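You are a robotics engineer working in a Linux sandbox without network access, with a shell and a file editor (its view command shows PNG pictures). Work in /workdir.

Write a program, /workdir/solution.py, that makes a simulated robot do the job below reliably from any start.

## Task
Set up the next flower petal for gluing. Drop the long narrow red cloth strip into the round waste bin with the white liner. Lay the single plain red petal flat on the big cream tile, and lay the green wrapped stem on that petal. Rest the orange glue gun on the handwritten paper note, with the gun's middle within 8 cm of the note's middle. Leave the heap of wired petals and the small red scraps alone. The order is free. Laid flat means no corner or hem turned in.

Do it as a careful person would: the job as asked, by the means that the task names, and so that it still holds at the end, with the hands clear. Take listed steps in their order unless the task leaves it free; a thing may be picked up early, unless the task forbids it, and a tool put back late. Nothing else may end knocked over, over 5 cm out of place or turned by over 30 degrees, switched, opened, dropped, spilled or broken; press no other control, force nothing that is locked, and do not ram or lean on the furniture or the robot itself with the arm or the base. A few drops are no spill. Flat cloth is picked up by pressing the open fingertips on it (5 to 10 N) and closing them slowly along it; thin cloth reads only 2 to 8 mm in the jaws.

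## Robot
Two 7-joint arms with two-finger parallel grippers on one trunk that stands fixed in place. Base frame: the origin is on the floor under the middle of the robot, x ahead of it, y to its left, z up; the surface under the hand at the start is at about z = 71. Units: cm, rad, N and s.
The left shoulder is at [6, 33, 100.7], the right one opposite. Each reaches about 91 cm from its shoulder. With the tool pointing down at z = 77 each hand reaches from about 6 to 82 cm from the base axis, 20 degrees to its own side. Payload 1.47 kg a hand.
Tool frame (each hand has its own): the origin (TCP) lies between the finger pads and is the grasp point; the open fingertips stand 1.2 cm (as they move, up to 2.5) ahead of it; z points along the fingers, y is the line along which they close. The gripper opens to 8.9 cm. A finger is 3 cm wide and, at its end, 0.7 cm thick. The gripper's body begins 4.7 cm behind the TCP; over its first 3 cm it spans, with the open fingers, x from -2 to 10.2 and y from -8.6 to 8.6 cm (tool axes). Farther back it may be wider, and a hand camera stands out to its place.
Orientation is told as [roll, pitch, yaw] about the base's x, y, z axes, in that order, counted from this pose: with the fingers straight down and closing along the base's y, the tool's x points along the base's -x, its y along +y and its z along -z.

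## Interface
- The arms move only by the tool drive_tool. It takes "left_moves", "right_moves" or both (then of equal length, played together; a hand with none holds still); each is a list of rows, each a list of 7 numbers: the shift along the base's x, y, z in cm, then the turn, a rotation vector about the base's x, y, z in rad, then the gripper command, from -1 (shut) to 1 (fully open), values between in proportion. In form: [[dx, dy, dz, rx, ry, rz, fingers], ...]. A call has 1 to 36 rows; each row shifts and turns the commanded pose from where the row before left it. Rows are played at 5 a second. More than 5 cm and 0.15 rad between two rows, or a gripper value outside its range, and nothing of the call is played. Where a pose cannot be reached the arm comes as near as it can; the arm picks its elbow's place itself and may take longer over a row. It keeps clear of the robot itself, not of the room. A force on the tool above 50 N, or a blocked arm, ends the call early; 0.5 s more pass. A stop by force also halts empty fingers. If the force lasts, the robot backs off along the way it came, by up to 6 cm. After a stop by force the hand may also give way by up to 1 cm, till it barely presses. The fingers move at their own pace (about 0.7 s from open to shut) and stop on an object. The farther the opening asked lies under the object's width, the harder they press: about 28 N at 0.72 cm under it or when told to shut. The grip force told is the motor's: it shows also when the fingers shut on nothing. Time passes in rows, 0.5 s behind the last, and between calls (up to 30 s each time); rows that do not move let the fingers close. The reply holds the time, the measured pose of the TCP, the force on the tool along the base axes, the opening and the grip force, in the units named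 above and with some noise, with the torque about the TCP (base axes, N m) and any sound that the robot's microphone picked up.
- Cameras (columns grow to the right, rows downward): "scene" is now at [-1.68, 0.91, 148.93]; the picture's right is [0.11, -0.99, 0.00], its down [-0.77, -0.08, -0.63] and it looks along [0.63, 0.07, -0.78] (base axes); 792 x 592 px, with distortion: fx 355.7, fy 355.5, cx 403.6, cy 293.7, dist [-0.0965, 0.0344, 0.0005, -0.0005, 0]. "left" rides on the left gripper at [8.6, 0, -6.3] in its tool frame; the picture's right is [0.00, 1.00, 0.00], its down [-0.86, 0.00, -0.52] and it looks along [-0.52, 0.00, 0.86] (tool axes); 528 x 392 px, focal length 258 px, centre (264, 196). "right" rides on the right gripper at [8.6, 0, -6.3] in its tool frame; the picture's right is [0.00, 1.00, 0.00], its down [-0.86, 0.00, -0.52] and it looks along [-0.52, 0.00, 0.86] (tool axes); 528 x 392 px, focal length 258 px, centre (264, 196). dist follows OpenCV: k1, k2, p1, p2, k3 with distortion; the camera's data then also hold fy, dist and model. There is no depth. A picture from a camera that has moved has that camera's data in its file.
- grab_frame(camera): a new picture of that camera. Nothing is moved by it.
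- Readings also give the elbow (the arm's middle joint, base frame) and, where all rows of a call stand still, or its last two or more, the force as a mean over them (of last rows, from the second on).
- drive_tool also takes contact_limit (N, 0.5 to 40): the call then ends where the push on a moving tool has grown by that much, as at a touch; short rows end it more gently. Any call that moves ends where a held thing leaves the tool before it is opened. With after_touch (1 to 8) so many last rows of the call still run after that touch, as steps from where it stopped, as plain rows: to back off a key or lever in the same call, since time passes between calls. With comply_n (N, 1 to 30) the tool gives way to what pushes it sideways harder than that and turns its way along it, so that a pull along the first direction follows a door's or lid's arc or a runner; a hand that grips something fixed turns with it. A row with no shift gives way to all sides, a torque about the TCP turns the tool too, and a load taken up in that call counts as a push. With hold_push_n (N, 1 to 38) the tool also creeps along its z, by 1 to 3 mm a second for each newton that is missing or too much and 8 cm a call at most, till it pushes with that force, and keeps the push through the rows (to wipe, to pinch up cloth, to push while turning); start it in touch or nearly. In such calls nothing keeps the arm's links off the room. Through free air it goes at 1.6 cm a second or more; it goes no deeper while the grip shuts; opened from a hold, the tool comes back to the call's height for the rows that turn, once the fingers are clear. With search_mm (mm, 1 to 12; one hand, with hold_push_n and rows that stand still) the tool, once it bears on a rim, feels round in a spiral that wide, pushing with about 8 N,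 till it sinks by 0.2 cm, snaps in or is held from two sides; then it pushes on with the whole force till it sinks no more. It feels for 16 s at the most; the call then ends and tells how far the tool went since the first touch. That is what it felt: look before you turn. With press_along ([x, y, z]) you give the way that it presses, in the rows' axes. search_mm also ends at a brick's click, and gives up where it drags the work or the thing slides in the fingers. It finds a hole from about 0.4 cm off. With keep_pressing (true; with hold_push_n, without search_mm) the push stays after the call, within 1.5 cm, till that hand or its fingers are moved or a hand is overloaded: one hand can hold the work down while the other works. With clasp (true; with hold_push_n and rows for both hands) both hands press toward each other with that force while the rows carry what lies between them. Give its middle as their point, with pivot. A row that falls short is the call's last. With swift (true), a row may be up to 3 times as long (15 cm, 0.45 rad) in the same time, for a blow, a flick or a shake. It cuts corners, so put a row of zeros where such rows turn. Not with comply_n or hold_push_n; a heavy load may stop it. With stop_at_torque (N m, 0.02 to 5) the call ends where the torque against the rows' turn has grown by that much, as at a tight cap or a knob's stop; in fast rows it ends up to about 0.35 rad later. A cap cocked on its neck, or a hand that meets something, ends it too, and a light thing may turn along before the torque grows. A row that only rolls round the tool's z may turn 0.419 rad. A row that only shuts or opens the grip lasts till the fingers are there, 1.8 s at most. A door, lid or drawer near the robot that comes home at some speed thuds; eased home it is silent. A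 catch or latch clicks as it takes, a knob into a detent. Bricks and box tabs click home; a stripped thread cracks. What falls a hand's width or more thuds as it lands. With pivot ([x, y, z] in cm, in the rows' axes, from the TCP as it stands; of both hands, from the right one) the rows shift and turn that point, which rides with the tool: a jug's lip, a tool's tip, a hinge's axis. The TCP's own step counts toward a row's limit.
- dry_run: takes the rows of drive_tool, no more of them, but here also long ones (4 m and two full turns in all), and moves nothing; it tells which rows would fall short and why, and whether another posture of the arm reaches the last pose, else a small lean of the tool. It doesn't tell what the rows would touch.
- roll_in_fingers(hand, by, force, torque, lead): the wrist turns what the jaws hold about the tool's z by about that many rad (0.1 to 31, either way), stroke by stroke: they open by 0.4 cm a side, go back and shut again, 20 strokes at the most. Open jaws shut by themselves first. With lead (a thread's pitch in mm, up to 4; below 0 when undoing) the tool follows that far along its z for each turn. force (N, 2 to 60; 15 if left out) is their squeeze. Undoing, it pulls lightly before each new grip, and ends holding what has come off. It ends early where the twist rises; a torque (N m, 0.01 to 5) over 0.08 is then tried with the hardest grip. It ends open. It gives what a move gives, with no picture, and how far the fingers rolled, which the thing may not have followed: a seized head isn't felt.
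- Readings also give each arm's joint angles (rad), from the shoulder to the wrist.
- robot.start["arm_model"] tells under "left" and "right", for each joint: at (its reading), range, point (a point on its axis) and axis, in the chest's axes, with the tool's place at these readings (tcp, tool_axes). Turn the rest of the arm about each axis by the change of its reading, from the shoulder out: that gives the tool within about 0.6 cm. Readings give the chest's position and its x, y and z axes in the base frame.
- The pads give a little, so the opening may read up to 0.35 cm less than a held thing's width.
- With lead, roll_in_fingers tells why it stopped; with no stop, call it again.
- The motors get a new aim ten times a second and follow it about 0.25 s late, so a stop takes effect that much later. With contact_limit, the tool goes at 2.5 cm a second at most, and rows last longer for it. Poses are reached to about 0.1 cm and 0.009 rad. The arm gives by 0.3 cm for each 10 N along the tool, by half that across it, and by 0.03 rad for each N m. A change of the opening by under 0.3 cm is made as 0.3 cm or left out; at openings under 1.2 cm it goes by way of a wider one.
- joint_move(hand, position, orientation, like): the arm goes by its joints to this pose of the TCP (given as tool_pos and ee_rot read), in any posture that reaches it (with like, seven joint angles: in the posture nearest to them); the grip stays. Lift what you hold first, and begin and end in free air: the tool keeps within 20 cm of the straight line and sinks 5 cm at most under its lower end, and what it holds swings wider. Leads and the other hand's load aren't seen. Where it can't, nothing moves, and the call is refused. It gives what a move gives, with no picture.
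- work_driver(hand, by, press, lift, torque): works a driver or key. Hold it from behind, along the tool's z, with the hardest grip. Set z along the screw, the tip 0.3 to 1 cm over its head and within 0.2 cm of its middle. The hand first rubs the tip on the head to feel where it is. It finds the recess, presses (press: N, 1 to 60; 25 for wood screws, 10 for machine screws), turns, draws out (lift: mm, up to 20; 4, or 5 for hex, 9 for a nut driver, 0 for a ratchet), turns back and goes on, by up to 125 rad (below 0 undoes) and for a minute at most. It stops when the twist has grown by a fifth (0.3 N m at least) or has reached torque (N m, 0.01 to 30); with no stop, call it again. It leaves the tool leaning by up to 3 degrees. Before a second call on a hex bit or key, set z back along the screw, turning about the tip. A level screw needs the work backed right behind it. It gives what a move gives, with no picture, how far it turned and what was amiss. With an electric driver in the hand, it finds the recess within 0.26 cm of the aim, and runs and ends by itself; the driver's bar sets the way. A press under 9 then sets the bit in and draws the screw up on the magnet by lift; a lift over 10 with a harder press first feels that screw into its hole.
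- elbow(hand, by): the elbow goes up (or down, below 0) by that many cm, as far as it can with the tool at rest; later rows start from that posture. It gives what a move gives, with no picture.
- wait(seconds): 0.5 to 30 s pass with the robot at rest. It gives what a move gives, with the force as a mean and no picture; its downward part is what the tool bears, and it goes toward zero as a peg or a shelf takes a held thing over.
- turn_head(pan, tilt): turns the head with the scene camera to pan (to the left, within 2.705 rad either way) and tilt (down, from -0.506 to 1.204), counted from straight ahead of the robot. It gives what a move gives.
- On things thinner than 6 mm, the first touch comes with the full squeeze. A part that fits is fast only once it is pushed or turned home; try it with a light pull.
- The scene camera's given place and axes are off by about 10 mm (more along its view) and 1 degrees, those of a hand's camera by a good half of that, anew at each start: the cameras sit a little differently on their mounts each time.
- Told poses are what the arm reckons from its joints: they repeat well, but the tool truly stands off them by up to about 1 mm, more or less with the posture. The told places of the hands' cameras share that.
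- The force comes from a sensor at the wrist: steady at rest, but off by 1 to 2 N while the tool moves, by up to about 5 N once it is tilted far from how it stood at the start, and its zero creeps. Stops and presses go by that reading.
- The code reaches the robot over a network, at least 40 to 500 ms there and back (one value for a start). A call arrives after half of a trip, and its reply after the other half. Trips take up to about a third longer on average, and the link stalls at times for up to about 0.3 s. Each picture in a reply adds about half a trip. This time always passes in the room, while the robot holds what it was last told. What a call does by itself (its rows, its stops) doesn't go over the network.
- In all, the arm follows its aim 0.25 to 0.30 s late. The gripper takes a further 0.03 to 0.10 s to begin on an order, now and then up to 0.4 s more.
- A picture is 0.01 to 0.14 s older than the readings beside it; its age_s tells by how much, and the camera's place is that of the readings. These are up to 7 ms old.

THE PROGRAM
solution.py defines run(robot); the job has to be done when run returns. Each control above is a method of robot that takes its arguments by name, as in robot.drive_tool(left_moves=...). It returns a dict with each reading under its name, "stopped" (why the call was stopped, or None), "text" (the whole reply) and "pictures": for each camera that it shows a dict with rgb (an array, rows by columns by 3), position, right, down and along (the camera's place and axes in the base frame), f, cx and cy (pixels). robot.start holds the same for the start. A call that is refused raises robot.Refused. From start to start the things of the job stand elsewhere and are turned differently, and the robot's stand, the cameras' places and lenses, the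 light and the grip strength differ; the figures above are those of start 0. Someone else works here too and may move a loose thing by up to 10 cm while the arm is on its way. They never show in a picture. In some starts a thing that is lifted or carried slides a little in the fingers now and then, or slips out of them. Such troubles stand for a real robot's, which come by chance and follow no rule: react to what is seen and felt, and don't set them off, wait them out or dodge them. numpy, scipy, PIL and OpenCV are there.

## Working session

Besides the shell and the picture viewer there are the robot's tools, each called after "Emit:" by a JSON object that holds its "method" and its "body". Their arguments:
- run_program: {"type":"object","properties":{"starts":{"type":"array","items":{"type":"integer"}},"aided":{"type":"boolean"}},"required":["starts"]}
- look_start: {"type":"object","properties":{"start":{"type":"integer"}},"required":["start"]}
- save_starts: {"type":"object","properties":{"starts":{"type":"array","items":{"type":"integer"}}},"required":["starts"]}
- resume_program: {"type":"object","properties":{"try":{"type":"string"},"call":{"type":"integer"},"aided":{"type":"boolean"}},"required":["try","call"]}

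Start 0 reads:
time: 0.0
left_tool_pos: [40.06, 23.28, 104.63]
left_ee_rot: [0.0, -0.003, -0.002]
left_contact_force: [0.0, 0.0, 0.0]
left_moment: [0.0, 0.0, 0.0]
left_finger_gap: 8.88
left_grasp_force: 0.0
left_joint angles: [1.424, -0.737, -0.827, 2.196, -0.52, 1.503, -2.36]
left_elbow: [7.3, 50.38, 124.8]
right_tool_pos: [45.15, -9.99, 105.05]
right_ee_rot: [0.0, 0.0, 0.002]
right_contact_force: [0.0, 0.0, 0.0]
right_moment: [0.0, 0.0, 0.0]
right_finger_gap: 8.88
right_grasp_force: 0.1
right_joint angles: [0.531, -0.086, 0.002, 1.897, 0.0, 1.332, -2.611]
right_elbow: [8.3, -31.58, 130.29]
chest position: [-0.0, 0.0, 100.7]
chest axes: [[1.0, 0.0, 0.0], [0.0, 1.0, 0.0], [0.0, 0.0, 1.0]]
head pan, tilt: [0.108, 0.888]
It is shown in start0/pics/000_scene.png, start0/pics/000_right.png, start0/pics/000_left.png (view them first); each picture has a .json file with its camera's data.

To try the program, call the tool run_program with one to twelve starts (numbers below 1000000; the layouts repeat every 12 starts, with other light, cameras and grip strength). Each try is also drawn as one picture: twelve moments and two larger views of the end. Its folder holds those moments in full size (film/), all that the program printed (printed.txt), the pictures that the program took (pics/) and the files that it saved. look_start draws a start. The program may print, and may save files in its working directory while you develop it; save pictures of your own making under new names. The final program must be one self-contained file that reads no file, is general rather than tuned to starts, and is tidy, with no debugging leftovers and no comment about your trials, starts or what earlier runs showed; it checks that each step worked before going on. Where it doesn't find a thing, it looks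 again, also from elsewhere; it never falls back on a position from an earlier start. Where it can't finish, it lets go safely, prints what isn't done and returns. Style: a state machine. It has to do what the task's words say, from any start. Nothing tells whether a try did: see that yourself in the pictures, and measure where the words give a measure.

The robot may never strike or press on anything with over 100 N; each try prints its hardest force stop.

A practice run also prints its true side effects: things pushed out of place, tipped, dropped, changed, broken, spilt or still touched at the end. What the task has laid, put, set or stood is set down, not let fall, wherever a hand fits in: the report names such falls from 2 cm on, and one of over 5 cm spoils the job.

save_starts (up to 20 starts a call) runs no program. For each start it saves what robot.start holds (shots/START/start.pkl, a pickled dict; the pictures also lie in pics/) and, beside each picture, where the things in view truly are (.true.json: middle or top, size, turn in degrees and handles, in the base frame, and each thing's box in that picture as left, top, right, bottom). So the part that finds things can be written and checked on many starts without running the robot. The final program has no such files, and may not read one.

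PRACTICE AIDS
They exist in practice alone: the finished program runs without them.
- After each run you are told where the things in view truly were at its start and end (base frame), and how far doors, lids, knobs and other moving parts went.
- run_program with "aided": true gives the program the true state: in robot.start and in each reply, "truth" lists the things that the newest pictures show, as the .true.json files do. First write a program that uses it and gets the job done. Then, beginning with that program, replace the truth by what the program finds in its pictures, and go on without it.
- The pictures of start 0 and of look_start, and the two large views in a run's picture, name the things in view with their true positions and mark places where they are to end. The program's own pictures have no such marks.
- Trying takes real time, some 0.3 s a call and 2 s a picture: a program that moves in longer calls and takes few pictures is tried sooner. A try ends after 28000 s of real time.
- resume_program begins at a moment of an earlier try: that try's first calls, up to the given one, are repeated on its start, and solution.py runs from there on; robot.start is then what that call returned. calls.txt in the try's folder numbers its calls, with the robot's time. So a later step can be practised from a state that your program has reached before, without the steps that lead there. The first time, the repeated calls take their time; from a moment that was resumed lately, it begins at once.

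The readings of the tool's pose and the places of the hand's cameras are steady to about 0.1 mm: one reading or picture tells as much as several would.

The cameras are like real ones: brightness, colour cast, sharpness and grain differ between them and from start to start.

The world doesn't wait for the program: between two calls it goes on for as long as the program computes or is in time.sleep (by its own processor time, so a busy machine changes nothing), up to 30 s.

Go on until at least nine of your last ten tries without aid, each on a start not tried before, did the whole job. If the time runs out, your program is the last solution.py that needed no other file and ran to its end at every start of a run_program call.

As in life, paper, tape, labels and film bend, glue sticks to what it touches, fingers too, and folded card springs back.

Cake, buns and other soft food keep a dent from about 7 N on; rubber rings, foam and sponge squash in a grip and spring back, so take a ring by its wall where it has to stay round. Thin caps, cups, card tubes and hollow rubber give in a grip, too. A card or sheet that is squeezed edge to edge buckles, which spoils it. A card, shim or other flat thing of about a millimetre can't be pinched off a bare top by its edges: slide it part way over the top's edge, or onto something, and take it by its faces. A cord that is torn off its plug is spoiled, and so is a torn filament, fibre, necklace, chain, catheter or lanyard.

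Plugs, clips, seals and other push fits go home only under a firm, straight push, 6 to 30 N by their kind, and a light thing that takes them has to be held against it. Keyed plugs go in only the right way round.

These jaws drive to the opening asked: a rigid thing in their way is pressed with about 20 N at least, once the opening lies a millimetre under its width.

```bash
cd /workdir; ls -laR . | head -50; cat start0/pics/*.json; nproc; free -g; python3 -c "import cv2, scipy, numpy, sys; print(cv2.__version__, scipy.__version__, numpy.__version__, sys.version)"; pip list 2>/dev/null
```

```text
.:
total 16
drwxr-xr-x  4 agent agent 4096 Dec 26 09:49 .
drwxr-xr-x 22 root  root  4096 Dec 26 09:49 ..
drwxr-xr-x  2 agent agent 4096 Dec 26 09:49 pics
drwxr-xr-x  3 agent agent 4096 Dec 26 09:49 start0

./pics:
total 8
drwxr-xr-x 2 agent agent 4096 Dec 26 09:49 .
drwxr-xr-x 4 agent agent 4096 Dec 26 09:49 ..

./start0:
total 12
drwxr-xr-x 3 agent agent 4096 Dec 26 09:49 .
drwxr-xr-x 4 agent agent 4096 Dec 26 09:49 ..
drwxr-xr-x 2 agent agent 4096 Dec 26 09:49 pics

./start0/pics:
total 1180
drwxr-xr-x 2 agent agent   4096 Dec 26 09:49 .
drwxr-xr-x 3 agent agent   4096 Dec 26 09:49 ..
-rw-r--r-- 1 agent agent    194 Jan  1  1970 000_left.json
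-rw-r--r-- 1 agent agent 281932 Jan  1  1970 000_left.png
-rw-r--r-- 1 agent agent    195 Jan  1  1970 000_right.json
-rw-r--r-- 1 agent agent 304799 Jan  1  1970 000_right.png
-rw-r--r-- 1 agent agent    274 Jan  1  1970 000_scene.json
-rw-r--r-- 1 agent agent 596385 Jan  1  1970 000_scene.png
{"position": [31.34, 23.39, 110.96], "right": [0.003, 1.0, -0.0002], "down": [0.8539, -0.0025, 0.5206], "along": [0.5206, -0.0016, -0.8539], "f": 257.5, "cx": 264.0, "cy": 196.0, "age_s": 0.048}{"position": [36.59, -9.82, 111.38], "right": [-0.0003, 1.0, -0.0006], "down": [0.8558, 0.0006, 0.5173], "along": [0.5173, -0.0004, -0.8558], "f": 257.5, "cx": 264.0, "cy": 196.0, "age_s": 0.025}{"position": [-1.68, 0.91, 148.93], "right": [0.1072, -0.9942, 0.0], "down": [-0.7712, -0.0832, -0.6311], "along": [0.6275, 0.0677, -0.7757], "f": 355.7, "cx": 403.6, "cy": 293.7, "fy": 355.5, "dist": [-0.0965, 0.0344, 0.0005, -0.0005, 0], "model": "radial", "age_s": 0.029}2
               total        used        free      shared  buff/cache   available
Mem:               3           0           3           0           0           3
Swap:              0           0           0
4.12.0 1.16.1 2.3.5 3.13.15 (main, Aug  5 2026, 12:25:43) [GCC 15.3.0]
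```

View /workdir/start0/pics/000_scene.png

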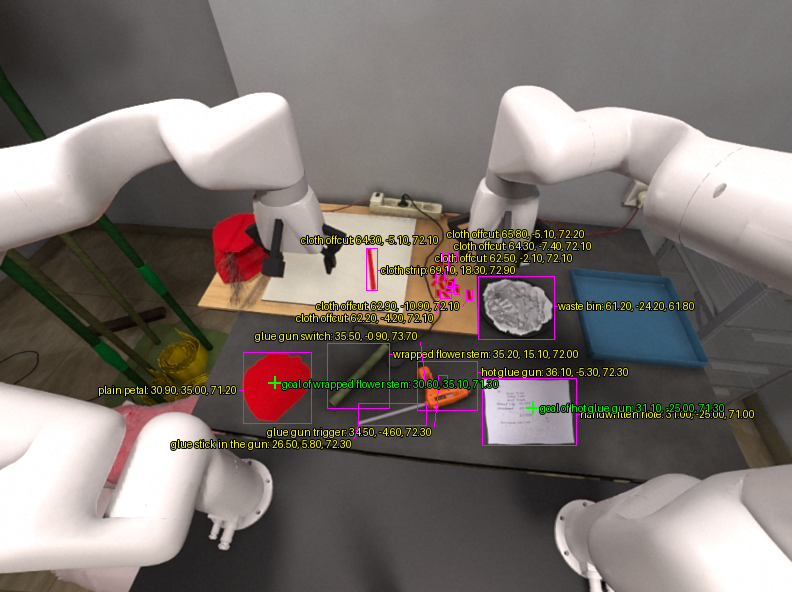

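View /workdir/start0/pics/000_right.png

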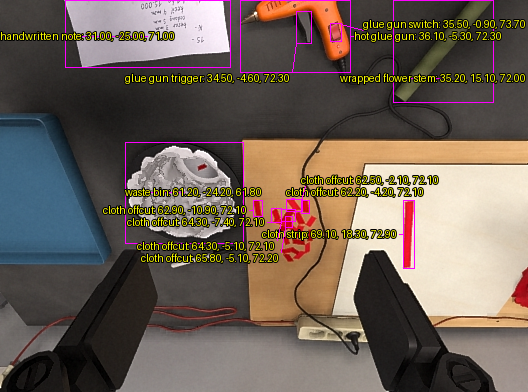

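View /workdir/start0/pics/000_left.png

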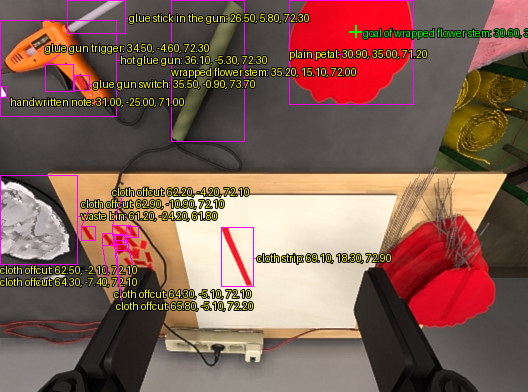

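Emit:
{"method": "save_starts", "body": {"starts": [0,1,2,3,4,5,6,7,8,9,10,11,12,13,14,15,16,17,18,19]}}

```text
shots/0: start.pkl, pics/000_scene.true.json, pics/000_right.true.json, pics/000_left.true.json
shots/1: start.pkl, pics/000_scene.true.json, pics/000_right.true.json, pics/000_left.true.json
shots/2: start.pkl, pics/000_scene.true.json, pics/000_right.true.json, pics/000_left.true.json
shots/3: start.pkl, pics/000_scene.true.json, pics/000_right.true.json, pics/000_left.true.json
shots/4: start.pkl, pics/000_scene.true.json, pics/000_right.true.json, pics/000_left.true.json
shots/5: start.pkl, pics/000_scene.true.json, pics/000_right.true.json, pics/000_left.true.json
shots/6: start.pkl, pics/000_scene.true.json, pics/000_right.true.json, pics/000_left.true.json
shots/7: start.pkl, pics/000_scene.true.json, pics/000_right.true.json, pics/000_left.true.json
shots/8: start.pkl, pics/000_scene.true.json, pics/000_right.true.json, pics/000_left.true.json
shots/9: start.pkl, pics/000_scene.true.json, pics/000_right.true.json, pics/000_left.true.json
shots/10: start.pkl, pics/000_scene.true.json, pics/000_right.true.json, pics/000_left.true.json
shots/11: start.pkl, pics/000_scene.true.json, pics/000_right.true.json, pics/000_left.true.json
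shots/12: start.pkl, pics/000_scene.true.json, pics/000_right.true.json, pics/000_left.true.json
shots/13: start.pkl, pics/000_scene.true.json, pics/000_right.true.json, pics/000_left.true.json
shots/14: start.pkl, pics/000_scene.true.json, pics/000_right.true.json, pics/000_left.true.json
shots/15: start.pkl, pics/000_scene.true.json, pics/000_right.true.json, pics/000_left.true.json
shots/16: start.pkl, pics/000_scene.true.json, pics/000_right.true.json, pics/000_left.true.json
shots/17: start.pkl, pics/000_scene.true.json, pics/000_right.true.json, pics/000_left.true.json
shots/18: start.pkl, pics/000_scene.true.json, pics/000_right.true.json, pics/000_left.true.json
shots/19: start.pkl, pics/000_scene.true.json, pics/000_right.true.json, pics/000_left.true.json
```

```bash
cd /workdir; ls -R shots/0; cat shots/0/pics/000_scene.true.json; echo; python3 -c "
import pickle, numpy as np
d=pickle.load(open('shots/0/start.pkl','rb'))
for k,v in d.items():
    if k=='pictures':
        for c,p in v.items():
            print(c,{a:(b if a!='rgb' else b.shape) for a,b in p.items()})
    else: print(k, repr(v))
"
```

```text
shots/0:
pics
start.pkl

shots/0/pics:
000_left.json
000_left.png
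000_left.true.json
000_right.json
000_right.png
000_right.true.json
000_scene.json
000_scene.png
000_scene.true.json
{"time_s": 0.0, "things": [{"name": "cloth strip", "centre": [69.1, 18.3, 72.9], "corners": [[77.6, 19.7, 72.8], [77.2, 21.2, 72.9], [60.6, 16.8, 72.8], [61.0, 15.4, 72.7]], "top_z": 73.1, "own_corners": [[77.2, 21.2, 72.9], [60.6, 16.8, 72.8], [61.0, 15.4, 72.7], [77.6, 19.7, 72.8]], "lies_open": 1.0, "box": [366, 248, 377, 290]}, {"name": "waste bin", "centre": [61.2, -24.2, 61.8], "size": [21.2, 21.2, 20.8], "yaw": -90.0, "tilt": 0, "foot_top_z": [51.4, 72.2], "box": [478, 276, 554, 339]}, {"name": "plain petal", "centre": [30.9, 35.0, 71.2], "corners": [[38.6, 38.5, 71.1], [30.7, 43.4, 71.0], [21.7, 32.0, 71.0], [33.1, 27.1, 71.2]], "top_z": 71.5, "own_corners": [[24.2, 39.7, 71.0], [21.7, 32.0, 71.0], [35.8, 28.3, 71.0], [38.0, 39.8, 71.0]], "lies_open": 1.0, "box": [243, 352, 311, 423]}, {"name": "work tile", "top": [73.8, 27.0, 72.7], "size": [38.0, 38.0], "yaw": -90.0}, {"name": "wrapped flower stem", "centre": [35.2, 15.1, 72.0], "size": [19.5, 2.1, 2.1], "yaw": 149.0, "tilt": 1, "foot_top_z": [71.0, 73.1], "box": [327, 343, 389, 408]}, {"name": "hot glue gun", "centre": [36.1, -5.3, 72.3], "size": [12.4, 12.4, 2.6], "yaw": -66.0, "tilt": 0, "foot_top_z": [71.0, 73.6], "box": [417, 361, 477, 410]}, {"name": "handwritten note", "centre": [31.0, -25.0, 71.0], "corners": [[39.7, -35.6, 71.0], [37.7, -14.5, 71.0], [22.5, -15.5, 71.0], [24.4, -34.5, 71.0]], "top_z": 71.0, "own_corners": [[22.5, -15.5, 71.0], [24.4, -34.5, 71.0], [39.7, -35.6, 71.0], [37.7, -14.5, 71.0]], "lies_open": 1.0, "box": [482, 378, 576, 445]}, {"name": "glue gun switch", "centre": [35.5, -0.9, 73.7], "moves": "turns", "axis": [0.4, -0.92, 0.0], "pivot": [35.5, -0.9, 73.6], "now":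 12.0, "shut_open": [-12.0, 12.0], "box": [424, 373, 431, 381]}, {"name": "glue gun trigger", "centre": [34.5, -4.6, 72.3], "moves": "turns", "axis": [0.0, 0.0, 1.0], "pivot": [33.0, -5.4, 72.3], "now": -0.0, "shut_open": [0.0, 22.0], "box": [438, 375, 447, 389]}, {"name": "cloth offcut", "centre": [62.9, -10.9, 72.1], "corners": [[64.6, -11.2, 72.0], [64.7, -10.1, 72.0], [61.2, -10.5, 72.0], [61.1, -11.6, 72.0]], "top_z": 72.1, "own_corners": [[61.1, -11.6, 72.0], [64.6, -11.2, 72.0], [64.7, -10.1, 72.0], [61.2, -10.5, 72.0]], "lies_open": 1.0, "box": [466, 289, 472, 300]}, {"name": "cloth offcut", "centre": [62.2, -4.2, 72.1], "corners": [[63.4, -4.2, 72.1], [63.3, -2.7, 72.0], [61.0, -4.3, 72.0], [61.1, -5.8, 72.0]], "top_z": 72.1, "own_corners": [[61.1, -5.8, 72.0], [63.4, -4.2, 72.1], [63.3, -2.7, 72.0], [61.0, -4.3, 72.0]], "lies_open": 1.0, "box": [440, 291, 451, 298]}, {"name": "cloth offcut", "centre": [62.5, -2.1, 72.1], "corners": [[63.8, -2.5, 72.1], [63.9, -1.2, 72.0], [61.1, -1.7, 72.0], [61.0, -2.9, 72.0]], "top_z": 72.1, "own_corners": [[61.0, -2.9, 72.0], [63.8, -2.5, 72.1], [63.9, -1.2, 72.0], [61.1, -1.7, 72.0]], "lies_open": 1.0, "box": [435, 289, 440, 297]}, {"name": "cloth offcut", "centre": [64.3, -7.4, 72.1], "corners": [[65.9, -7.5, 72.1], [65.0, -6.5, 72.1], [62.8, -7.3, 72.0], [63.7, -8.3, 72.0]], "top_z": 72.1, "own_corners": [[63.7, -8.3, 72.0], [65.9, -7.5, 72.1], [65.0, -6.5, 72.1], [62.8, -7.3, 72.0]], "lies_open": 1.0, "box": [454, 286, 459, 294]}, {"name": "cloth offcut", "centre": [64.3, -5.1, 72.1], "corners": [[65.5, -4.9, 72.2], [63.0, -3.7, 72.0], [63.1, -5.3, 72.1], [65.6, -6.5, 72.2]], "top_z": 72.2, "own_corners": [[63.1, -5.3, 72.1], [65.6, -6.5, 72.2], [65.5, -4.9, 72.2], [63.0, -3.7, 72.0]], "lies_open": 1.0, "box": [445, 286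, 453, 292]}, {"name": "cloth offcut", "centre": [65.8, -5.1, 72.2], "corners": [[66.7, -5.7, 72.2], [67.2, -4.5, 72.2], [65.0, -4.5, 72.2], [64.5, -5.7, 72.2]], "top_z": 72.2, "own_corners": [[64.5, -5.7, 72.2], [66.7, -5.7, 72.2], [67.2, -4.5, 72.2], [65.0, -4.5, 72.2]], "lies_open": 1.0, "box": [447, 281, 452, 288]}, {"name": "glue stick in the gun", "centre": [26.5, 5.8, 72.3], "moves": "slides", "axis": [0.4, -0.92, 0.0], "now": 0.0, "shut_open": [0.0, 9.0], "box": [358, 403, 426, 425]}]}
stopped None
text 'time: 0.0\nleft_tool_pos: [40.06, 23.28, 104.63]\nleft_ee_rot: [0.0, -0.003, -0.002]\nleft_contact_force: [0.0, 0.0, 0.0]\nleft_moment: [0.0, 0.0, 0.0]\nleft_finger_gap: 8.88\nleft_grasp_force: 0.0\nleft_joint angles: [1.424, -0.737, -0.827, 2.196, -0.52, 1.503, -2.36]\nleft_elbow: [7.3, 50.38, 124.8]\nright_tool_pos: [45.15, -9.99, 105.05]\nright_ee_rot: [0.0, 0.0, 0.002]\nright_contact_force: [0.0, 0.0, 0.0]\nright_moment: [0.0, 0.0, 0.0]\nright_finger_gap: 8.88\nright_grasp_force: 0.1\nright_joint angles: [0.531, -0.086, 0.002, 1.897, 0.0, 1.332, -2.611]\nright_elbow: [8.3, -31.58, 130.29]\nchest position: [-0.0, 0.0, 100.7]\nchest axes: [[1.0, 0.0, 0.0], [0.0, 1.0, 0.0], [0.0, 0.0, 1.0]]\nhead pan, tilt: [0.108, 0.888]'
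time 0.0
left_tool_pos [40.06, 23.28, 104.63]
left_ee_rot [0.0, -0.003, -0.002]
left_contact_force [0.0, 0.0, 0.0]
left_moment [0.0, 0.0, 0.0]
left_finger_gap 8.88
left_grasp_force 0.0
left_joint angles [1.424, -0.737, -0.827, 2.196, -0.52, 1.503, -2.36]
left_elbow [7.3, 50.38, 124.8]
right_tool_pos [45.15, -9.99, 105.05]
right_ee_rot [0.0, 0.0, 0.002]
right_contact_force [0.0, 0.0, 0.0]
right_moment [0.0, 0.0, 0.0]
right_finger_gap 8.88
right_grasp_force 0.1
right_joint angles [0.531, -0.086, 0.002, 1.897, 0.0, 1.332, -2.611]
right_elbow [8.3, -31.58, 130.29]
chest position [-0.0, 0.0, 100.7]
chest axes [[1.0, 0.0, 0.0], [0.0, 1.0, 0.0], [0.0, 0.0, 1.0]]
head pan, tilt [0.108, 0.888]
scene {'position': array([ -1.68,   0.91, 148.93]), 'right': array([ 0.1072, -0.9942,  0.    ]), 'down': array([-0.7712, -0.0832, -0.6311]), 'along': array([ 0.6275,  0.0677, -0.7757]), 'f': 355.7, 'cx': 403.6, 'cy': 293.7, 'fy': 355.5, 'dist': array([-0.0965,  0.0344,  0.0005, -0.0005,  0.    ]), 'model': 'radial', 'age_s': 0.029, 'rgb': (592, 792, 3)}
right {'position': array([ 36.59,  -9.82, 111.38]), 'right': array([-3.e-04,  1.e+00, -6.e-04]), 'down': array([8.558e-01, 6.000e-04, 5.173e-01]), 'along': array([ 5.173e-01, -4.000e-04, -8.558e-01]), 'f': 257.5, 'cx': 264.0, 'cy': 196.0, 'age_s': 0.025, 'rgb': (392, 528, 3)}
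left {'position': array([ 31.34,  23.39, 110.96]), 'right': array([ 3.e-03,  1.e+00, -2.e-04]), 'down': array([ 0.8539, -0.0025,  0.5206]), 'along': array([ 0.5206, -0.0016, -0.8539]), 'f': 257.5, 'cx': 264.0, 'cy': 196.0, 'age_s': 0.048, 'rgb': (392, 528, 3)}
arm_model {'left': {'at': [1.42471, -0.73601, -0.82659, 2.1965, -0.51993, 1.5022, -2.35951], 'range': [[-3.05433, 3.05433], [-2.02458, 2.05949], [-3.05433, 3.05433], [-0.05236, 3.15905], [-3.05433, 3.05433], [-1.65806, 3.10669], [-3.05433, 3.05433]], 'point': [[6.0, 33.0, 0.0], [6.0, 33.0, 0.0], [3.14, 52.46, 21.72], [7.34, 50.41, 24.1], [34.56, 28.68, 28.58], [34.56, 28.68, 28.58], [39.97, 23.3, 18.91]], 'axis': [[0.0, 0.0, -1.0], [0.9894, 0.1455, 0.0], [0.0977, -0.6641, -0.7412], [0.5909, 0.638, -0.4938], [-0.7064, 0.7048, 0.0654], [0.7064, 0.7078, 0.0022], [-0.0038, 0.0007, 1.0]], 'slides': [False, False, False, False, False, False, False], 'tcp': [40.03, 23.29, 3.93], 'tool_axes': [[-1.0, 0.0025, -0.0038], [0.0025, 1.0, -0.0007], [0.0038, -0.0007, -1.0]]}, 'right': {'at': [0.53041, -0.08587, 0.00105, 1.8963, -0.0007, 1.33151, -2.61101], 'range': [[-3.05433, 3.05433], [-2.02458, 2.05949], [-3.05433, 3.05433], [-0.05236, 3.15905], [-3.05433, 3.05433], [-1.65806, 3.10669], [-3.05433, 3.05433]], 'point': [[6.0, -33.0, 0.0], [6.0, -33.0, 0.0], [3.83, -34.27, 29.19], [8.34, -31.62, 29.64], [38.61, -13.83, 29.04], [38.61, -13.83, 29.04], [45.16, -9.98, 19.33]], 'axis': [[0.0, 0.0, 1.0], [-0.5059, 0.8626, 0.0], [-0.0739, -0.0434, 0.9963], [-0.5067, 0.8621, -0.0001], [0.8375, 0.4922, -0.2375], [-0.5069, 0.862, -0.0007], [0.0, -0.0009, -1.0]], 'slides': [False, False, False, False, False, False, False], 'tcp': [45.16, -10.0, 4.35], 'tool_axes': [[-1.0, -0.0009, 0.0], [-0.0009, 1.0, -0.0009], [0.0, -0.0009, -1.0]]}}
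```

```bash
cd /workdir; mkdir -p tmp; cat > tools_sum.py <<'E'
import json, pickle, numpy as np
for s in range(20):
    d=pickle.load(open(f'shots/{s}/start.pkl','rb'))
    T={}
    for c in ['scene','left','right']:
        for t in json.load(open(f'shots/{s}/pics/000_{c}.true.json'))['things']:
            T.setdefault(t['name'],t)
    print('---',s, d['left_tool_pos'], d['right_tool_pos'], d['head pan, tilt'], d['chest position'], d['pictures']['scene']['position'])
    for n in ['cloth strip','waste bin','plain petal','work tile','wrapped flower stem','hot glue gun','handwritten note','glue stick in the gun', 'glue gun switch']:
        t=T.get(n)
        if t is None: print('  ',n,'MISSING'); continue
        extra=''
        if 'own_corners' in t:
            c=np.array(t['own_corners']); e=c[1]-c[0]; e2=c[2]-c[1]
            extra=f"e1 {np.linalg.norm(e):.1f} @{np.degrees(np.arctan2(e[1],e[0])):.0f} e2 {np.linalg.norm(e2):.1f} topz {t['top_z']} open {t['lies_open']}"
        print('  ',n,t.get('centre',t.get('top')),t.get('size',''),t.get('yaw',''),t.get('foot_top_z',''),t.get('now',''),extra)
    print('   others', set(T)-{'cloth strip','waste bin','plain petal','work tile','wrapped flower stem','hot glue gun','handwritten note','glue stick in the gun','glue gun switch'})
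E
python3 tools_sum.py
python3 - <<'E'
from PIL import Image
for g in range(3):
    im=Image.new('RGB',(792*2,592*2))
    for i in range(4):
        im.paste(Image.open(f'/workdir/shots/{g*4+i}/pics/000_scene.png'),((i%2)*792,(i//2)*592))
    im.save(f'/workdir/tmp/m{g}.png')
E
```

```text
--- 0 [40.06, 23.28, 104.63] [45.15, -9.99, 105.05] [0.108, 0.888] [-0.0, 0.0, 100.7] [ -1.68   0.91 148.93]
   cloth strip [69.1, 18.3, 72.9]     e1 17.2 @-165 e2 1.5 topz 73.1 open 1.0
   waste bin [61.2, -24.2, 61.8] [21.2, 21.2, 20.8] -90.0 [51.4, 72.2]  
   plain petal [30.9, 35.0, 71.2]     e1 8.1 @-108 e2 14.6 topz 71.5 open 1.0
   work tile [73.8, 27.0, 72.7] [38.0, 38.0] -90.0   
   wrapped flower stem [35.2, 15.1, 72.0] [19.5, 2.1, 2.1] 149.0 [71.0, 73.1]  
   hot glue gun [36.1, -5.3, 72.3] [12.4, 12.4, 2.6] -66.0 [71.0, 73.6]  
   handwritten note [31.0, -25.0, 71.0]     e1 19.1 @-84 e2 15.3 topz 71.0 open 1.0
   glue stick in the gun [26.5, 5.8, 72.3]    0.0 
   glue gun switch [35.5, -0.9, 73.7]    12.0 
   others {'glue gun trigger', 'cloth offcut'}
--- 1 [41.73, 19.92, 104.2] [43.6, -15.46, 102.69] [-0.11, 0.981] [0.02, -0.02, 100.71] [ -2.33  -0.87 148.16]
   cloth strip [69.1, 13.2, 72.9]     e1 17.2 @-165 e2 1.5 topz 73.1 open 1.0
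   waste bin [61.2, -29.2, 61.8] [21.2, 21.2, 20.8] -90.0 [51.4, 72.2]  
   plain petal [30.9, 30.0, 71.2]     e1 8.1 @-108 e2 14.6 topz 71.5 open 1.0
   work tile [73.8, 22.0, 72.7] [38.0, 38.0] -90.0   
   wrapped flower stem [27.6, 11.8, 72.0] [19.5, 2.1, 2.1] -63.0 [71.0, 73.1]  
   hot glue gun [33.3, -18.0, 72.3] [12.4, 12.4, 2.6] 149.0 [70.9, 73.7]  
   handwritten note [31.2, -30.4, 71.0]     e1 19.1 @-82 e2 15.3 topz 71.0 open 1.0
   glue stick in the gun [47.6, -21.4, 72.5]    -0.0 
   glue gun switch [36.4, -21.2, 73.7]    12.0 
   others {'glue gun cord', 'glue gun trigger', 'cloth offcut'}
--- 2 [41.32, 33.85, 108.48] [46.0, -5.78, 102.12] [0.075, 0.916] [-0.01, -0.0, 100.71] [ -1.85   0.63 148.68]
   cloth strip [74.1, 18.2, 72.9]     e1 17.2 @-165 e2 1.5 topz 73.1 open 1.0
   waste bin [66.2, -24.2, 61.8] [21.2, 21.2, 20.8] -90.0 [51.4, 72.2]  
   plain petal [35.9, 35.0, 71.2]     e1 8.1 @-108 e2 14.6 topz 71.5 open 1.0
   work tile [78.8, 27.0, 72.7] [38.0, 38.0] -90.0   
   wrapped flower stem [35.0, 19.0, 72.0] [19.5, 2.1, 2.1] 0.0 [71.0, 73.1]  
   hot glue gun [45.5, 4.6, 72.3] [12.4, 12.4, 2.6] 71.0 [71.0, 73.6]  
   handwritten note [36.0, -25.0, 71.0]     e1 19.1 @-84 e2 15.2 topz 71.0 open 1.0
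   glue stick in the gun [45.0, -10.1, 72.3]    0.0 
   glue gun switch [43.0, 0.9, 73.7]    12.0 
   others {'glue gun cord', 'glue gun trigger', 'cloth offcut'}
--- 3 [41.64, 20.22, 103.55] [58.39, -20.4, 98.02] [0.031, 0.911] [-0.0, 0.0, 100.71] [ -1.79   0.26 148.72]
   cloth strip [69.1, 8.2, 72.9]     e1 17.2 @-165 e2 1.5 topz 73.1 open 1.0
   waste bin [61.2, -34.2, 61.8] [21.2, 21.2, 20.8] -90.0 [51.4, 72.2]  
   plain petal [30.9, 25.0, 71.2]     e1 8.1 @-108 e2 14.6 topz 71.5 open 1.0
   work tile [73.8, 17.0, 72.7] [38.0, 38.0] -90.0   
   wrapped flower stem [24.0, -12.1, 72.0] [19.5, 2.1, 2.1] 64.0 [71.0, 73.1]  
   hot glue gun [41.2, -6.8, 72.3] [12.4, 12.4, 2.6] -109.0 [71.0, 73.6]  
   handwritten note [31.0, -35.0, 71.0]     e1 19.1 @-84 e2 15.3 topz 71.0 open 1.0
   glue stick in the gun MISSING
   glue gun switch MISSING
   others {'glue gun cord', 'cloth offcut'}
--- 4 [42.81, 17.65, 106.11] [42.26, -18.86, 103.31] [-0.084, 0.962] [-0.0, -0.01, 100.7] [ -2.15  -0.67 148.32]
   cloth strip [74.1, 8.2, 72.9]     e1 17.2 @-165 e2 1.5 topz 73.1 open 1.0
   waste bin [66.2, -34.2, 61.8] [21.2, 21.2, 20.8] -90.0 [51.4, 72.2]  
   plain petal [35.9, 25.0, 71.2]     e1 8.1 @-108 e2 14.6 topz 71.5 open 1.0
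   work tile [78.8, 17.0, 72.7] [38.0, 38.0] -90.0   
   wrapped flower stem [29.0, 5.9, 72.0] [19.5, 2.1, 2.1] -129.0 [71.0, 73.1]  
   hot glue gun [34.2, -20.3, 72.3] [12.4, 12.4, 2.6] 130.0 [71.0, 73.6]  
   handwritten note [36.0, -35.0, 71.0]     e1 19.2 @-84 e2 15.3 topz 71.0 open 1.0
   glue stick in the gun [46.6, -28.2, 72.4]    0.0 
   glue gun switch [36.1, -24.4, 73.7]    12.0 
   others {'glue gun cord', 'glue gun trigger', 'cloth offcut'}
--- 5 [48.28, 22.89, 98.49] [43.56, -15.44, 103.48] [-0.246, 0.862] [0.01, 0.01, 100.7] [ -1.73  -2.13 149.15]
   cloth strip [74.1, 8.2, 72.9]     e1 17.2 @-165 e2 1.5 topz 73.1 open 1.0
   waste bin [66.2, -34.2, 61.8] [21.2, 21.2, 20.8] -90.0 [51.4, 72.2]  
   plain petal [35.9, 25.0, 71.2]     e1 8.1 @-108 e2 14.6 topz 71.5 open 1.0
   work tile [78.8, 17.0, 72.7] [38.0, 38.0] -90.0   
   wrapped flower stem [46.8, 27.2, 72.0] [19.5, 2.1, 2.1] -86.0 [71.0, 73.1]  
   hot glue gun [28.7, -18.8, 72.3] [12.4, 12.4, 2.6] -77.0 [71.0, 73.6]  
   handwritten note [36.0, -35.0, 71.0]     e1 19.1 @-84 e2 15.3 topz 71.0 open 1.0
   glue stick in the gun MISSING
   glue gun switch [28.9, -14.4, 73.7]    12.0 
   others {'stem wire', 'glue gun trigger'}
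--- 6 [47.17, 21.79, 99.36] [43.56, -15.8, 104.09] [0.103, 0.948] [0.01, 0.0, 100.72] [ -2.07   0.84 148.43]
   cloth strip [79.1, 13.2, 72.9]     e1 17.2 @-165 e2 1.5 topz 73.1 open 1.0
   waste bin [71.2, -29.2, 61.8] [21.2, 21.2, 20.8] -90.0 [51.4, 72.2]  
   plain petal [40.9, 30.0, 71.2]     e1 8.1 @-108 e2 14.6 topz 71.5 open 1.0
   work tile [83.8, 22.0, 72.7] [38.0, 38.0] -90.0   
   wrapped flower stem [38.3, 8.8, 72.0] [19.5, 2.1, 2.1] -155.0 [70.9, 73.2]  
   hot glue gun [45.0, -11.1, 72.3] [12.4, 12.4, 2.6] -19.0 [71.0, 73.6]  
   handwritten note [41.0, -30.0, 71.0]     e1 19.1 @-84 e2 15.3 topz 71.0 open 1.0
   glue stick in the gun [30.3, -10.8, 72.3]    0.0 
   glue gun switch [41.3, -8.6, 73.7]    12.0 
   others {'stem wire', 'glue gun trigger'}
--- 7 [46.57, 26.87, 99.7] [44.58, -12.52, 100.88] [-0.176, 0.897] [0.02, -0.01, 100.7] [ -1.82  -1.5  148.84]
   cloth strip [74.1, 8.3, 72.9]     e1 17.2 @-165 e2 1.5 topz 73.1 open 1.0
   waste bin [66.2, -34.2, 61.8] [21.2, 21.2, 20.8] -90.0 [51.4, 72.2]  
   plain petal [35.9, 25.0, 71.2]     e1 8.1 @-108 e2 14.6 topz 71.5 open 1.0
   work tile [78.8, 17.0, 72.7] [38.0, 38.0] -90.0   
   wrapped flower stem [35.0, 9.0, 72.0] [19.5, 2.1, 2.1] 0.0 [71.0, 73.1]  
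   hot glue gun [33.5, -5.7, 72.3] [12.4, 12.4, 2.6] -63.0 [71.0, 73.6]  
   handwritten note [36.0, -35.0, 71.0]     e1 19.1 @-84 e2 15.3 topz 71.0 open 1.0
   glue stick in the gun MISSING
   glue gun switch [32.6, -1.3, 73.7]    12.0 
   others {'glue gun cord', 'stem wire', 'glue gun trigger'}
--- 8 [41.5, 20.55, 103.48] [44.41, -13.01, 99.13] [0.021, 1.07] [-0.0, -0.01, 100.69] [ -2.96   0.16 147.49]
   cloth strip [74.1, 8.2, 72.9]     e1 17.2 @-165 e2 1.5 topz 73.1 open 1.0
   waste bin [66.2, -34.2, 61.8] [21.2, 21.2, 20.8] -90.0 [51.4, 72.2]  
   plain petal [35.9, 25.0, 71.2]     e1 8.1 @-108 e2 14.6 topz 71.5 open 1.0
   work tile [78.8, 17.0, 72.7] [38.0, 38.0] -90.0   
   wrapped flower stem [30.0, 1.0, 72.0] [19.5, 2.1, 2.1] 30.0 [71.0, 73.1]  
   hot glue gun [38.4, -19.0, 72.3] [12.4, 12.4, 2.6] 19.0 [71.0, 73.6]  
   handwritten note [36.0, -35.0, 71.0]     e1 19.1 @-84 e2 15.3 topz 71.0 open 1.0
   glue stick in the gun [26.6, -27.8, 72.4]    0.0 
   glue gun switch [34.0, -19.3, 73.7]    12.0 
   others {'glue gun cord', 'glue gun trigger', 'cloth offcut'}
--- 9 [52.73, 36.12, 98.08] [45.04, -10.87, 104.38] [0.222, 1.002] [-0.0, 0.01, 100.71] [ -2.63   1.7  147.99]
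   cloth strip [69.1, 18.2, 72.9]     e1 17.2 @-165 e2 1.5 topz 73.1 open 1.0
   waste bin [61.2, -24.2, 61.8] [21.2, 21.2, 20.8] -90.0 [51.4, 72.2]  
   plain petal [30.9, 35.0, 71.2]     e1 8.1 @-108 e2 14.6 topz 71.5 open 1.0
   work tile [73.8, 27.0, 72.7] [38.0, 38.0] -90.0   
   wrapped flower stem [23.4, 13.8, 72.0] [19.5, 2.1, 2.1] 76.0 [71.0, 73.1]  
   hot glue gun [44.7, 8.1, 72.4] [12.4, 12.4, 2.6] 13.0 [71.0, 73.8]  
   handwritten note [31.0, -25.0, 71.0]     e1 19.1 @-84 e2 15.3 topz 71.0 open 1.0
   glue stick in the gun MISSING
   glue gun switch MISSING
   others {'stem wire'}
--- 10 [49.62, 30.57, 101.86] [43.83, -14.86, 101.55] [-0.065, 1.03] [0.0, -0.01, 100.69] [ -2.65  -0.49 147.79]
   cloth strip [69.1, 13.2, 72.9]     e1 17.2 @-165 e2 1.5 topz 73.1 open 1.0
   waste bin [61.2, -29.2, 61.8] [21.2, 21.2, 20.8] -90.0 [51.4, 72.2]  
   plain petal [30.9, 30.0, 71.2]     e1 8.1 @-108 e2 14.6 topz 71.5 open 1.0
   work tile [73.8, 22.0, 72.7] [38.0, 38.0] -90.0   
   wrapped flower stem [36.7, 11.4, 72.0] [19.5, 2.1, 2.1] -121.0 [71.0, 73.1]  
   hot glue gun [31.1, -7.2, 72.3] [12.4, 12.4, 2.6] 87.0 [71.0, 73.6]  
   handwritten note [31.0, -30.0, 71.0]     e1 19.1 @-84 e2 15.3 topz 71.0 open 1.0
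   glue stick in the gun [34.8, -21.4, 72.3]    0.0 
   glue gun switch [29.7, -11.4, 73.7]    12.0 
   others {'glue gun cord', 'stem wire', 'glue gun trigger'}
--- 11 [38.86, 25.18, 108.97] [45.41, -8.95, 98.76] [0.061, 0.925] [0.01, -0.02, 100.72] [ -1.9    0.5  148.61]
   cloth strip [74.1, 18.2, 72.9]     e1 17.2 @-165 e2 1.5 topz 73.1 open 1.0
   waste bin [66.2, -24.2, 61.8] [21.2, 21.2, 20.8] -90.0 [51.4, 72.2]  
   plain petal [35.9, 35.0, 71.2]     e1 8.1 @-108 e2 14.6 topz 71.5 open 1.0
   work tile [78.8, 27.0, 72.7] [38.0, 38.0] -90.0   
   wrapped flower stem [35.4, 21.7, 72.0] [19.5, 2.1, 2.1] 18.0 [71.0, 73.1]  
   hot glue gun [30.5, 9.6, 72.3] [12.4, 12.4, 2.6] 92.0 [71.0, 73.6]  
   handwritten note [36.0, -25.0, 71.0]     e1 19.2 @-84 e2 15.3 topz 71.0 open 1.0
   glue stick in the gun [35.5, -4.2, 72.3]    0.0 
   glue gun switch [29.5, 5.3, 73.7]    12.0 
   others {'glue gun cord', 'glue gun trigger', 'cloth offcut'}
--- 12 [38.06, 26.49, 109.0] [37.65, -10.77, 108.79] [0.038, 1.016] [-0.0, 0.01, 100.7] [ -2.55   0.29 147.89]
   cloth strip [69.1, 18.3, 72.9]     e1 17.2 @-165 e2 1.5 topz 73.1 open 1.0
   waste bin [61.2, -24.2, 61.8] [21.2, 21.2, 20.8] -90.0 [51.4, 72.2]  
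   plain petal [30.9, 35.0, 71.2]     e1 8.1 @-108 e2 14.6 topz 71.5 open 1.0
   work tile [73.8, 27.0, 72.7] [38.0, 38.0] -90.0   
   wrapped flower stem [35.2, 15.1, 72.0] [19.5, 2.1, 2.1] 149.0 [71.0, 73.1]  
   hot glue gun [36.1, -5.3, 72.3] [12.4, 12.4, 2.6] -66.0 [71.0, 73.6]  
   handwritten note [31.0, -25.0, 71.0]     e1 19.1 @-84 e2 15.3 topz 71.0 open 1.0
   glue stick in the gun [26.5, 5.8, 72.3]    0.0 
   glue gun switch [35.5, -0.9, 73.7]    12.0 
   others {'glue gun trigger', 'cloth offcut'}
--- 13 [41.54, 20.34, 108.96] [51.83, -9.68, 101.84] [0.119, 0.908] [0.0, -0.0, 100.7] [ -1.82   1.01 148.76]
   cloth strip [69.1, 13.2, 72.9]     e1 17.2 @-165 e2 1.5 topz 73.1 open 1.0
   waste bin [61.2, -29.2, 61.8] [21.2, 21.2, 20.8] -90.0 [51.4, 72.2]  
   plain petal [30.9, 30.0, 71.2]     e1 8.1 @-108 e2 14.6 topz 71.5 open 1.0
   work tile [73.8, 22.0, 72.7] [38.0, 38.0] -90.0   
   wrapped flower stem [27.6, 11.8, 72.0] [19.5, 2.1, 2.1] -63.0 [71.0, 73.1]  
   hot glue gun [33.3, -18.0, 72.3] [12.4, 12.4, 2.6] 149.0 [70.9, 73.7]  
   handwritten note [31.2, -30.4, 71.0]     e1 19.1 @-82 e2 15.3 topz 71.0 open 1.0
   glue stick in the gun [47.6, -21.4, 72.5]    -0.0 
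   glue gun switch MISSING
   others {'glue gun cord', 'cloth offcut'}
--- 14 [37.76, 26.71, 108.97] [38.62, -6.43, 108.05] [0.016, 0.892] [0.02, -0.0, 100.69] [-1.6600e+00  1.3000e-01  1.4889e+02]
   cloth strip [74.1, 18.2, 72.9]     e1 17.2 @-165 e2 1.5 topz 73.1 open 1.0
   waste bin [66.2, -24.2, 61.8] [21.2, 21.2, 20.8] -90.0 [51.4, 72.2]  
   plain petal [35.9, 35.0, 71.2]     e1 8.1 @-108 e2 14.6 topz 71.5 open 1.0
   work tile [78.8, 27.0, 72.7] [38.0, 38.0] -90.0   
   wrapped flower stem [35.0, 19.0, 72.0] [19.5, 2.1, 2.1] 0.0 [71.0, 73.1]  
   hot glue gun [45.5, 4.6, 72.3] [12.4, 12.4, 2.6] 71.0 [71.0, 73.6]  
   handwritten note [36.0, -25.0, 71.0]     e1 19.1 @-84 e2 15.2 topz 71.0 open 1.0
   glue stick in the gun [45.0, -10.1, 72.3]    0.0 
   glue gun switch [43.0, 0.9, 73.7]    12.0 
   others {'glue gun cord', 'glue gun trigger'}
--- 15 [43.05, 16.98, 107.52] [37.41, -11.61, 107.87] [-0.059, 0.904] [0.01, 0.0, 100.7] [ -1.75  -0.5  148.8 ]
   cloth strip [69.1, 8.2, 72.9]     e1 17.2 @-165 e2 1.5 topz 73.1 open 1.0
   waste bin [61.2, -34.2, 61.8] [21.2, 21.2, 20.8] -90.0 [51.4, 72.2]  
   plain petal [30.9, 25.0, 71.2]     e1 8.1 @-108 e2 14.6 topz 71.5 open 1.0
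   work tile [73.8, 17.0, 72.7] [38.0, 38.0] -90.0   
   wrapped flower stem [24.0, -12.1, 72.0] [19.5, 2.1, 2.1] 64.0 [71.0, 73.1]  
   hot glue gun [41.2, -6.8, 72.3] [12.4, 12.4, 2.6] -109.0 [71.0, 73.6]  
   handwritten note [31.0, -35.0, 71.0]     e1 19.1 @-84 e2 15.3 topz 71.0 open 1.0
   glue stick in the gun [41.6, 7.9, 72.4]    0.0 
   glue gun switch [43.7, -3.1, 73.7]    12.0 
   others {'glue gun cord', 'stem wire', 'glue gun trigger', 'cloth offcut'}
--- 16 [46.14, 26.96, 100.36] [44.0, -14.28, 102.97] [-0.124, 1.049] [-0.01, -0.01, 100.69] [ -2.85  -0.92 147.63]
   cloth strip [74.1, 8.2, 72.9]     e1 17.2 @-165 e2 1.5 topz 73.1 open 1.0
   waste bin [66.2, -34.2, 61.8] [21.2, 21.2, 20.8] -90.0 [51.4, 72.2]  
   plain petal [35.9, 25.0, 71.2]     e1 8.1 @-108 e2 14.6 topz 71.5 open 1.0
   work tile [78.8, 17.0, 72.7] [38.0, 38.0] -90.0   
   wrapped flower stem [29.0, 5.9, 72.0] [19.5, 2.1, 2.1] -129.0 [71.0, 73.1]  
   hot glue gun [34.2, -20.3, 72.3] [12.4, 12.4, 2.6] 130.0 [71.0, 73.6]  
   handwritten note [36.0, -35.0, 71.0]     e1 19.2 @-84 e2 15.3 topz 71.0 open 1.0
   glue stick in the gun [46.6, -28.2, 72.4]    0.0 
   glue gun switch [36.1, -24.4, 73.7]    12.0 
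   others {'glue gun cord', 'stem wire', 'glue gun trigger'}
--- 17 [40.22, 22.81, 104.82] [44.8, -11.45, 99.02] [0.077, 0.965] [0.01, 0.01, 100.7] [ -2.18   0.62 148.29]
   cloth strip [74.1, 8.2, 72.9]     e1 17.2 @-165 e2 1.5 topz 73.1 open 1.0
   waste bin [66.2, -34.2, 61.8] [21.2, 21.2, 20.8] -90.0 [51.4, 72.2]  
   plain petal [35.9, 25.0, 71.2]     e1 8.1 @-108 e2 14.6 topz 71.5 open 1.0
   work tile [78.8, 17.0, 72.7] [38.0, 38.0] -90.0   
   wrapped flower stem [46.8, 27.2, 72.0] [19.5, 2.1, 2.1] -86.0 [71.0, 73.1]  
   hot glue gun [28.7, -18.8, 72.3] [12.4, 12.4, 2.6] -77.0 [71.0, 73.6]  
   handwritten note [36.0, -35.0, 71.0]     e1 19.1 @-84 e2 15.3 topz 71.0 open 1.0
   glue stick in the gun [21.2, -6.2, 72.3]    0.0 
   glue gun switch [28.9, -14.4, 73.7]    12.0 
   others {'glue gun cord', 'glue gun trigger', 'cloth offcut'}
--- 18 [40.39, 22.71, 105.99] [45.02, -10.63, 103.63] [0.096, 0.801] [-0.01, -0.0, 100.7] [ -1.13   0.87 149.7 ]
   cloth strip [79.1, 13.2, 72.9]     e1 17.2 @-165 e2 1.5 topz 73.1 open 1.0
   waste bin [71.2, -29.2, 61.8] [21.2, 21.2, 20.8] -90.0 [51.4, 72.2]  
   plain petal [40.9, 30.0, 71.2]     e1 8.1 @-108 e2 14.6 topz 71.5 open 1.0
   work tile [83.8, 22.0, 72.7] [38.0, 38.0] -90.0   
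   wrapped flower stem [38.3, 8.8, 72.0] [19.5, 2.1, 2.1] -155.0 [70.9, 73.2]  
   hot glue gun [45.0, -11.1, 72.3] [12.4, 12.4, 2.6] -19.0 [71.0, 73.6]  
   handwritten note [41.0, -30.0, 71.0]     e1 19.1 @-84 e2 15.3 topz 71.0 open 1.0
   glue stick in the gun [30.3, -10.8, 72.3]    0.0 
   glue gun switch [41.3, -8.6, 73.7]    12.0 
   others {'glue gun cord', 'glue gun trigger', 'cloth offcut'}
--- 19 [39.18, 24.65, 105.13] [43.13, -16.78, 107.04] [0.04, 0.871] [0.01, -0.01, 100.69] [ -1.53   0.35 149.07]
   cloth strip [74.1, 8.2, 72.9]     e1 17.2 @-165 e2 1.5 topz 73.1 open 1.0
   waste bin [66.2, -34.2, 61.8] [21.2, 21.2, 20.8] -90.0 [51.4, 72.2]  
   plain petal [35.9, 25.0, 71.2]     e1 8.1 @-108 e2 14.6 topz 71.5 open 1.0
   work tile [78.8, 17.0, 72.7] [38.0, 38.0] -90.0   
   wrapped flower stem [35.0, 9.0, 72.0] [19.5, 2.1, 2.1] 0.0 [71.0, 73.1]  
   hot glue gun [33.5, -5.7, 72.3] [12.4, 12.4, 2.6] -63.0 [71.0, 73.6]  
   handwritten note [36.0, -35.0, 71.0]     e1 19.1 @-84 e2 15.3 topz 71.0 open 1.0
   glue stick in the gun [23.3, 4.9, 72.3]    0.0 
   glue gun switch [32.6, -1.3, 73.7]    12.0 
   others {'glue gun cord', 'glue gun trigger', 'cloth offcut'}
```

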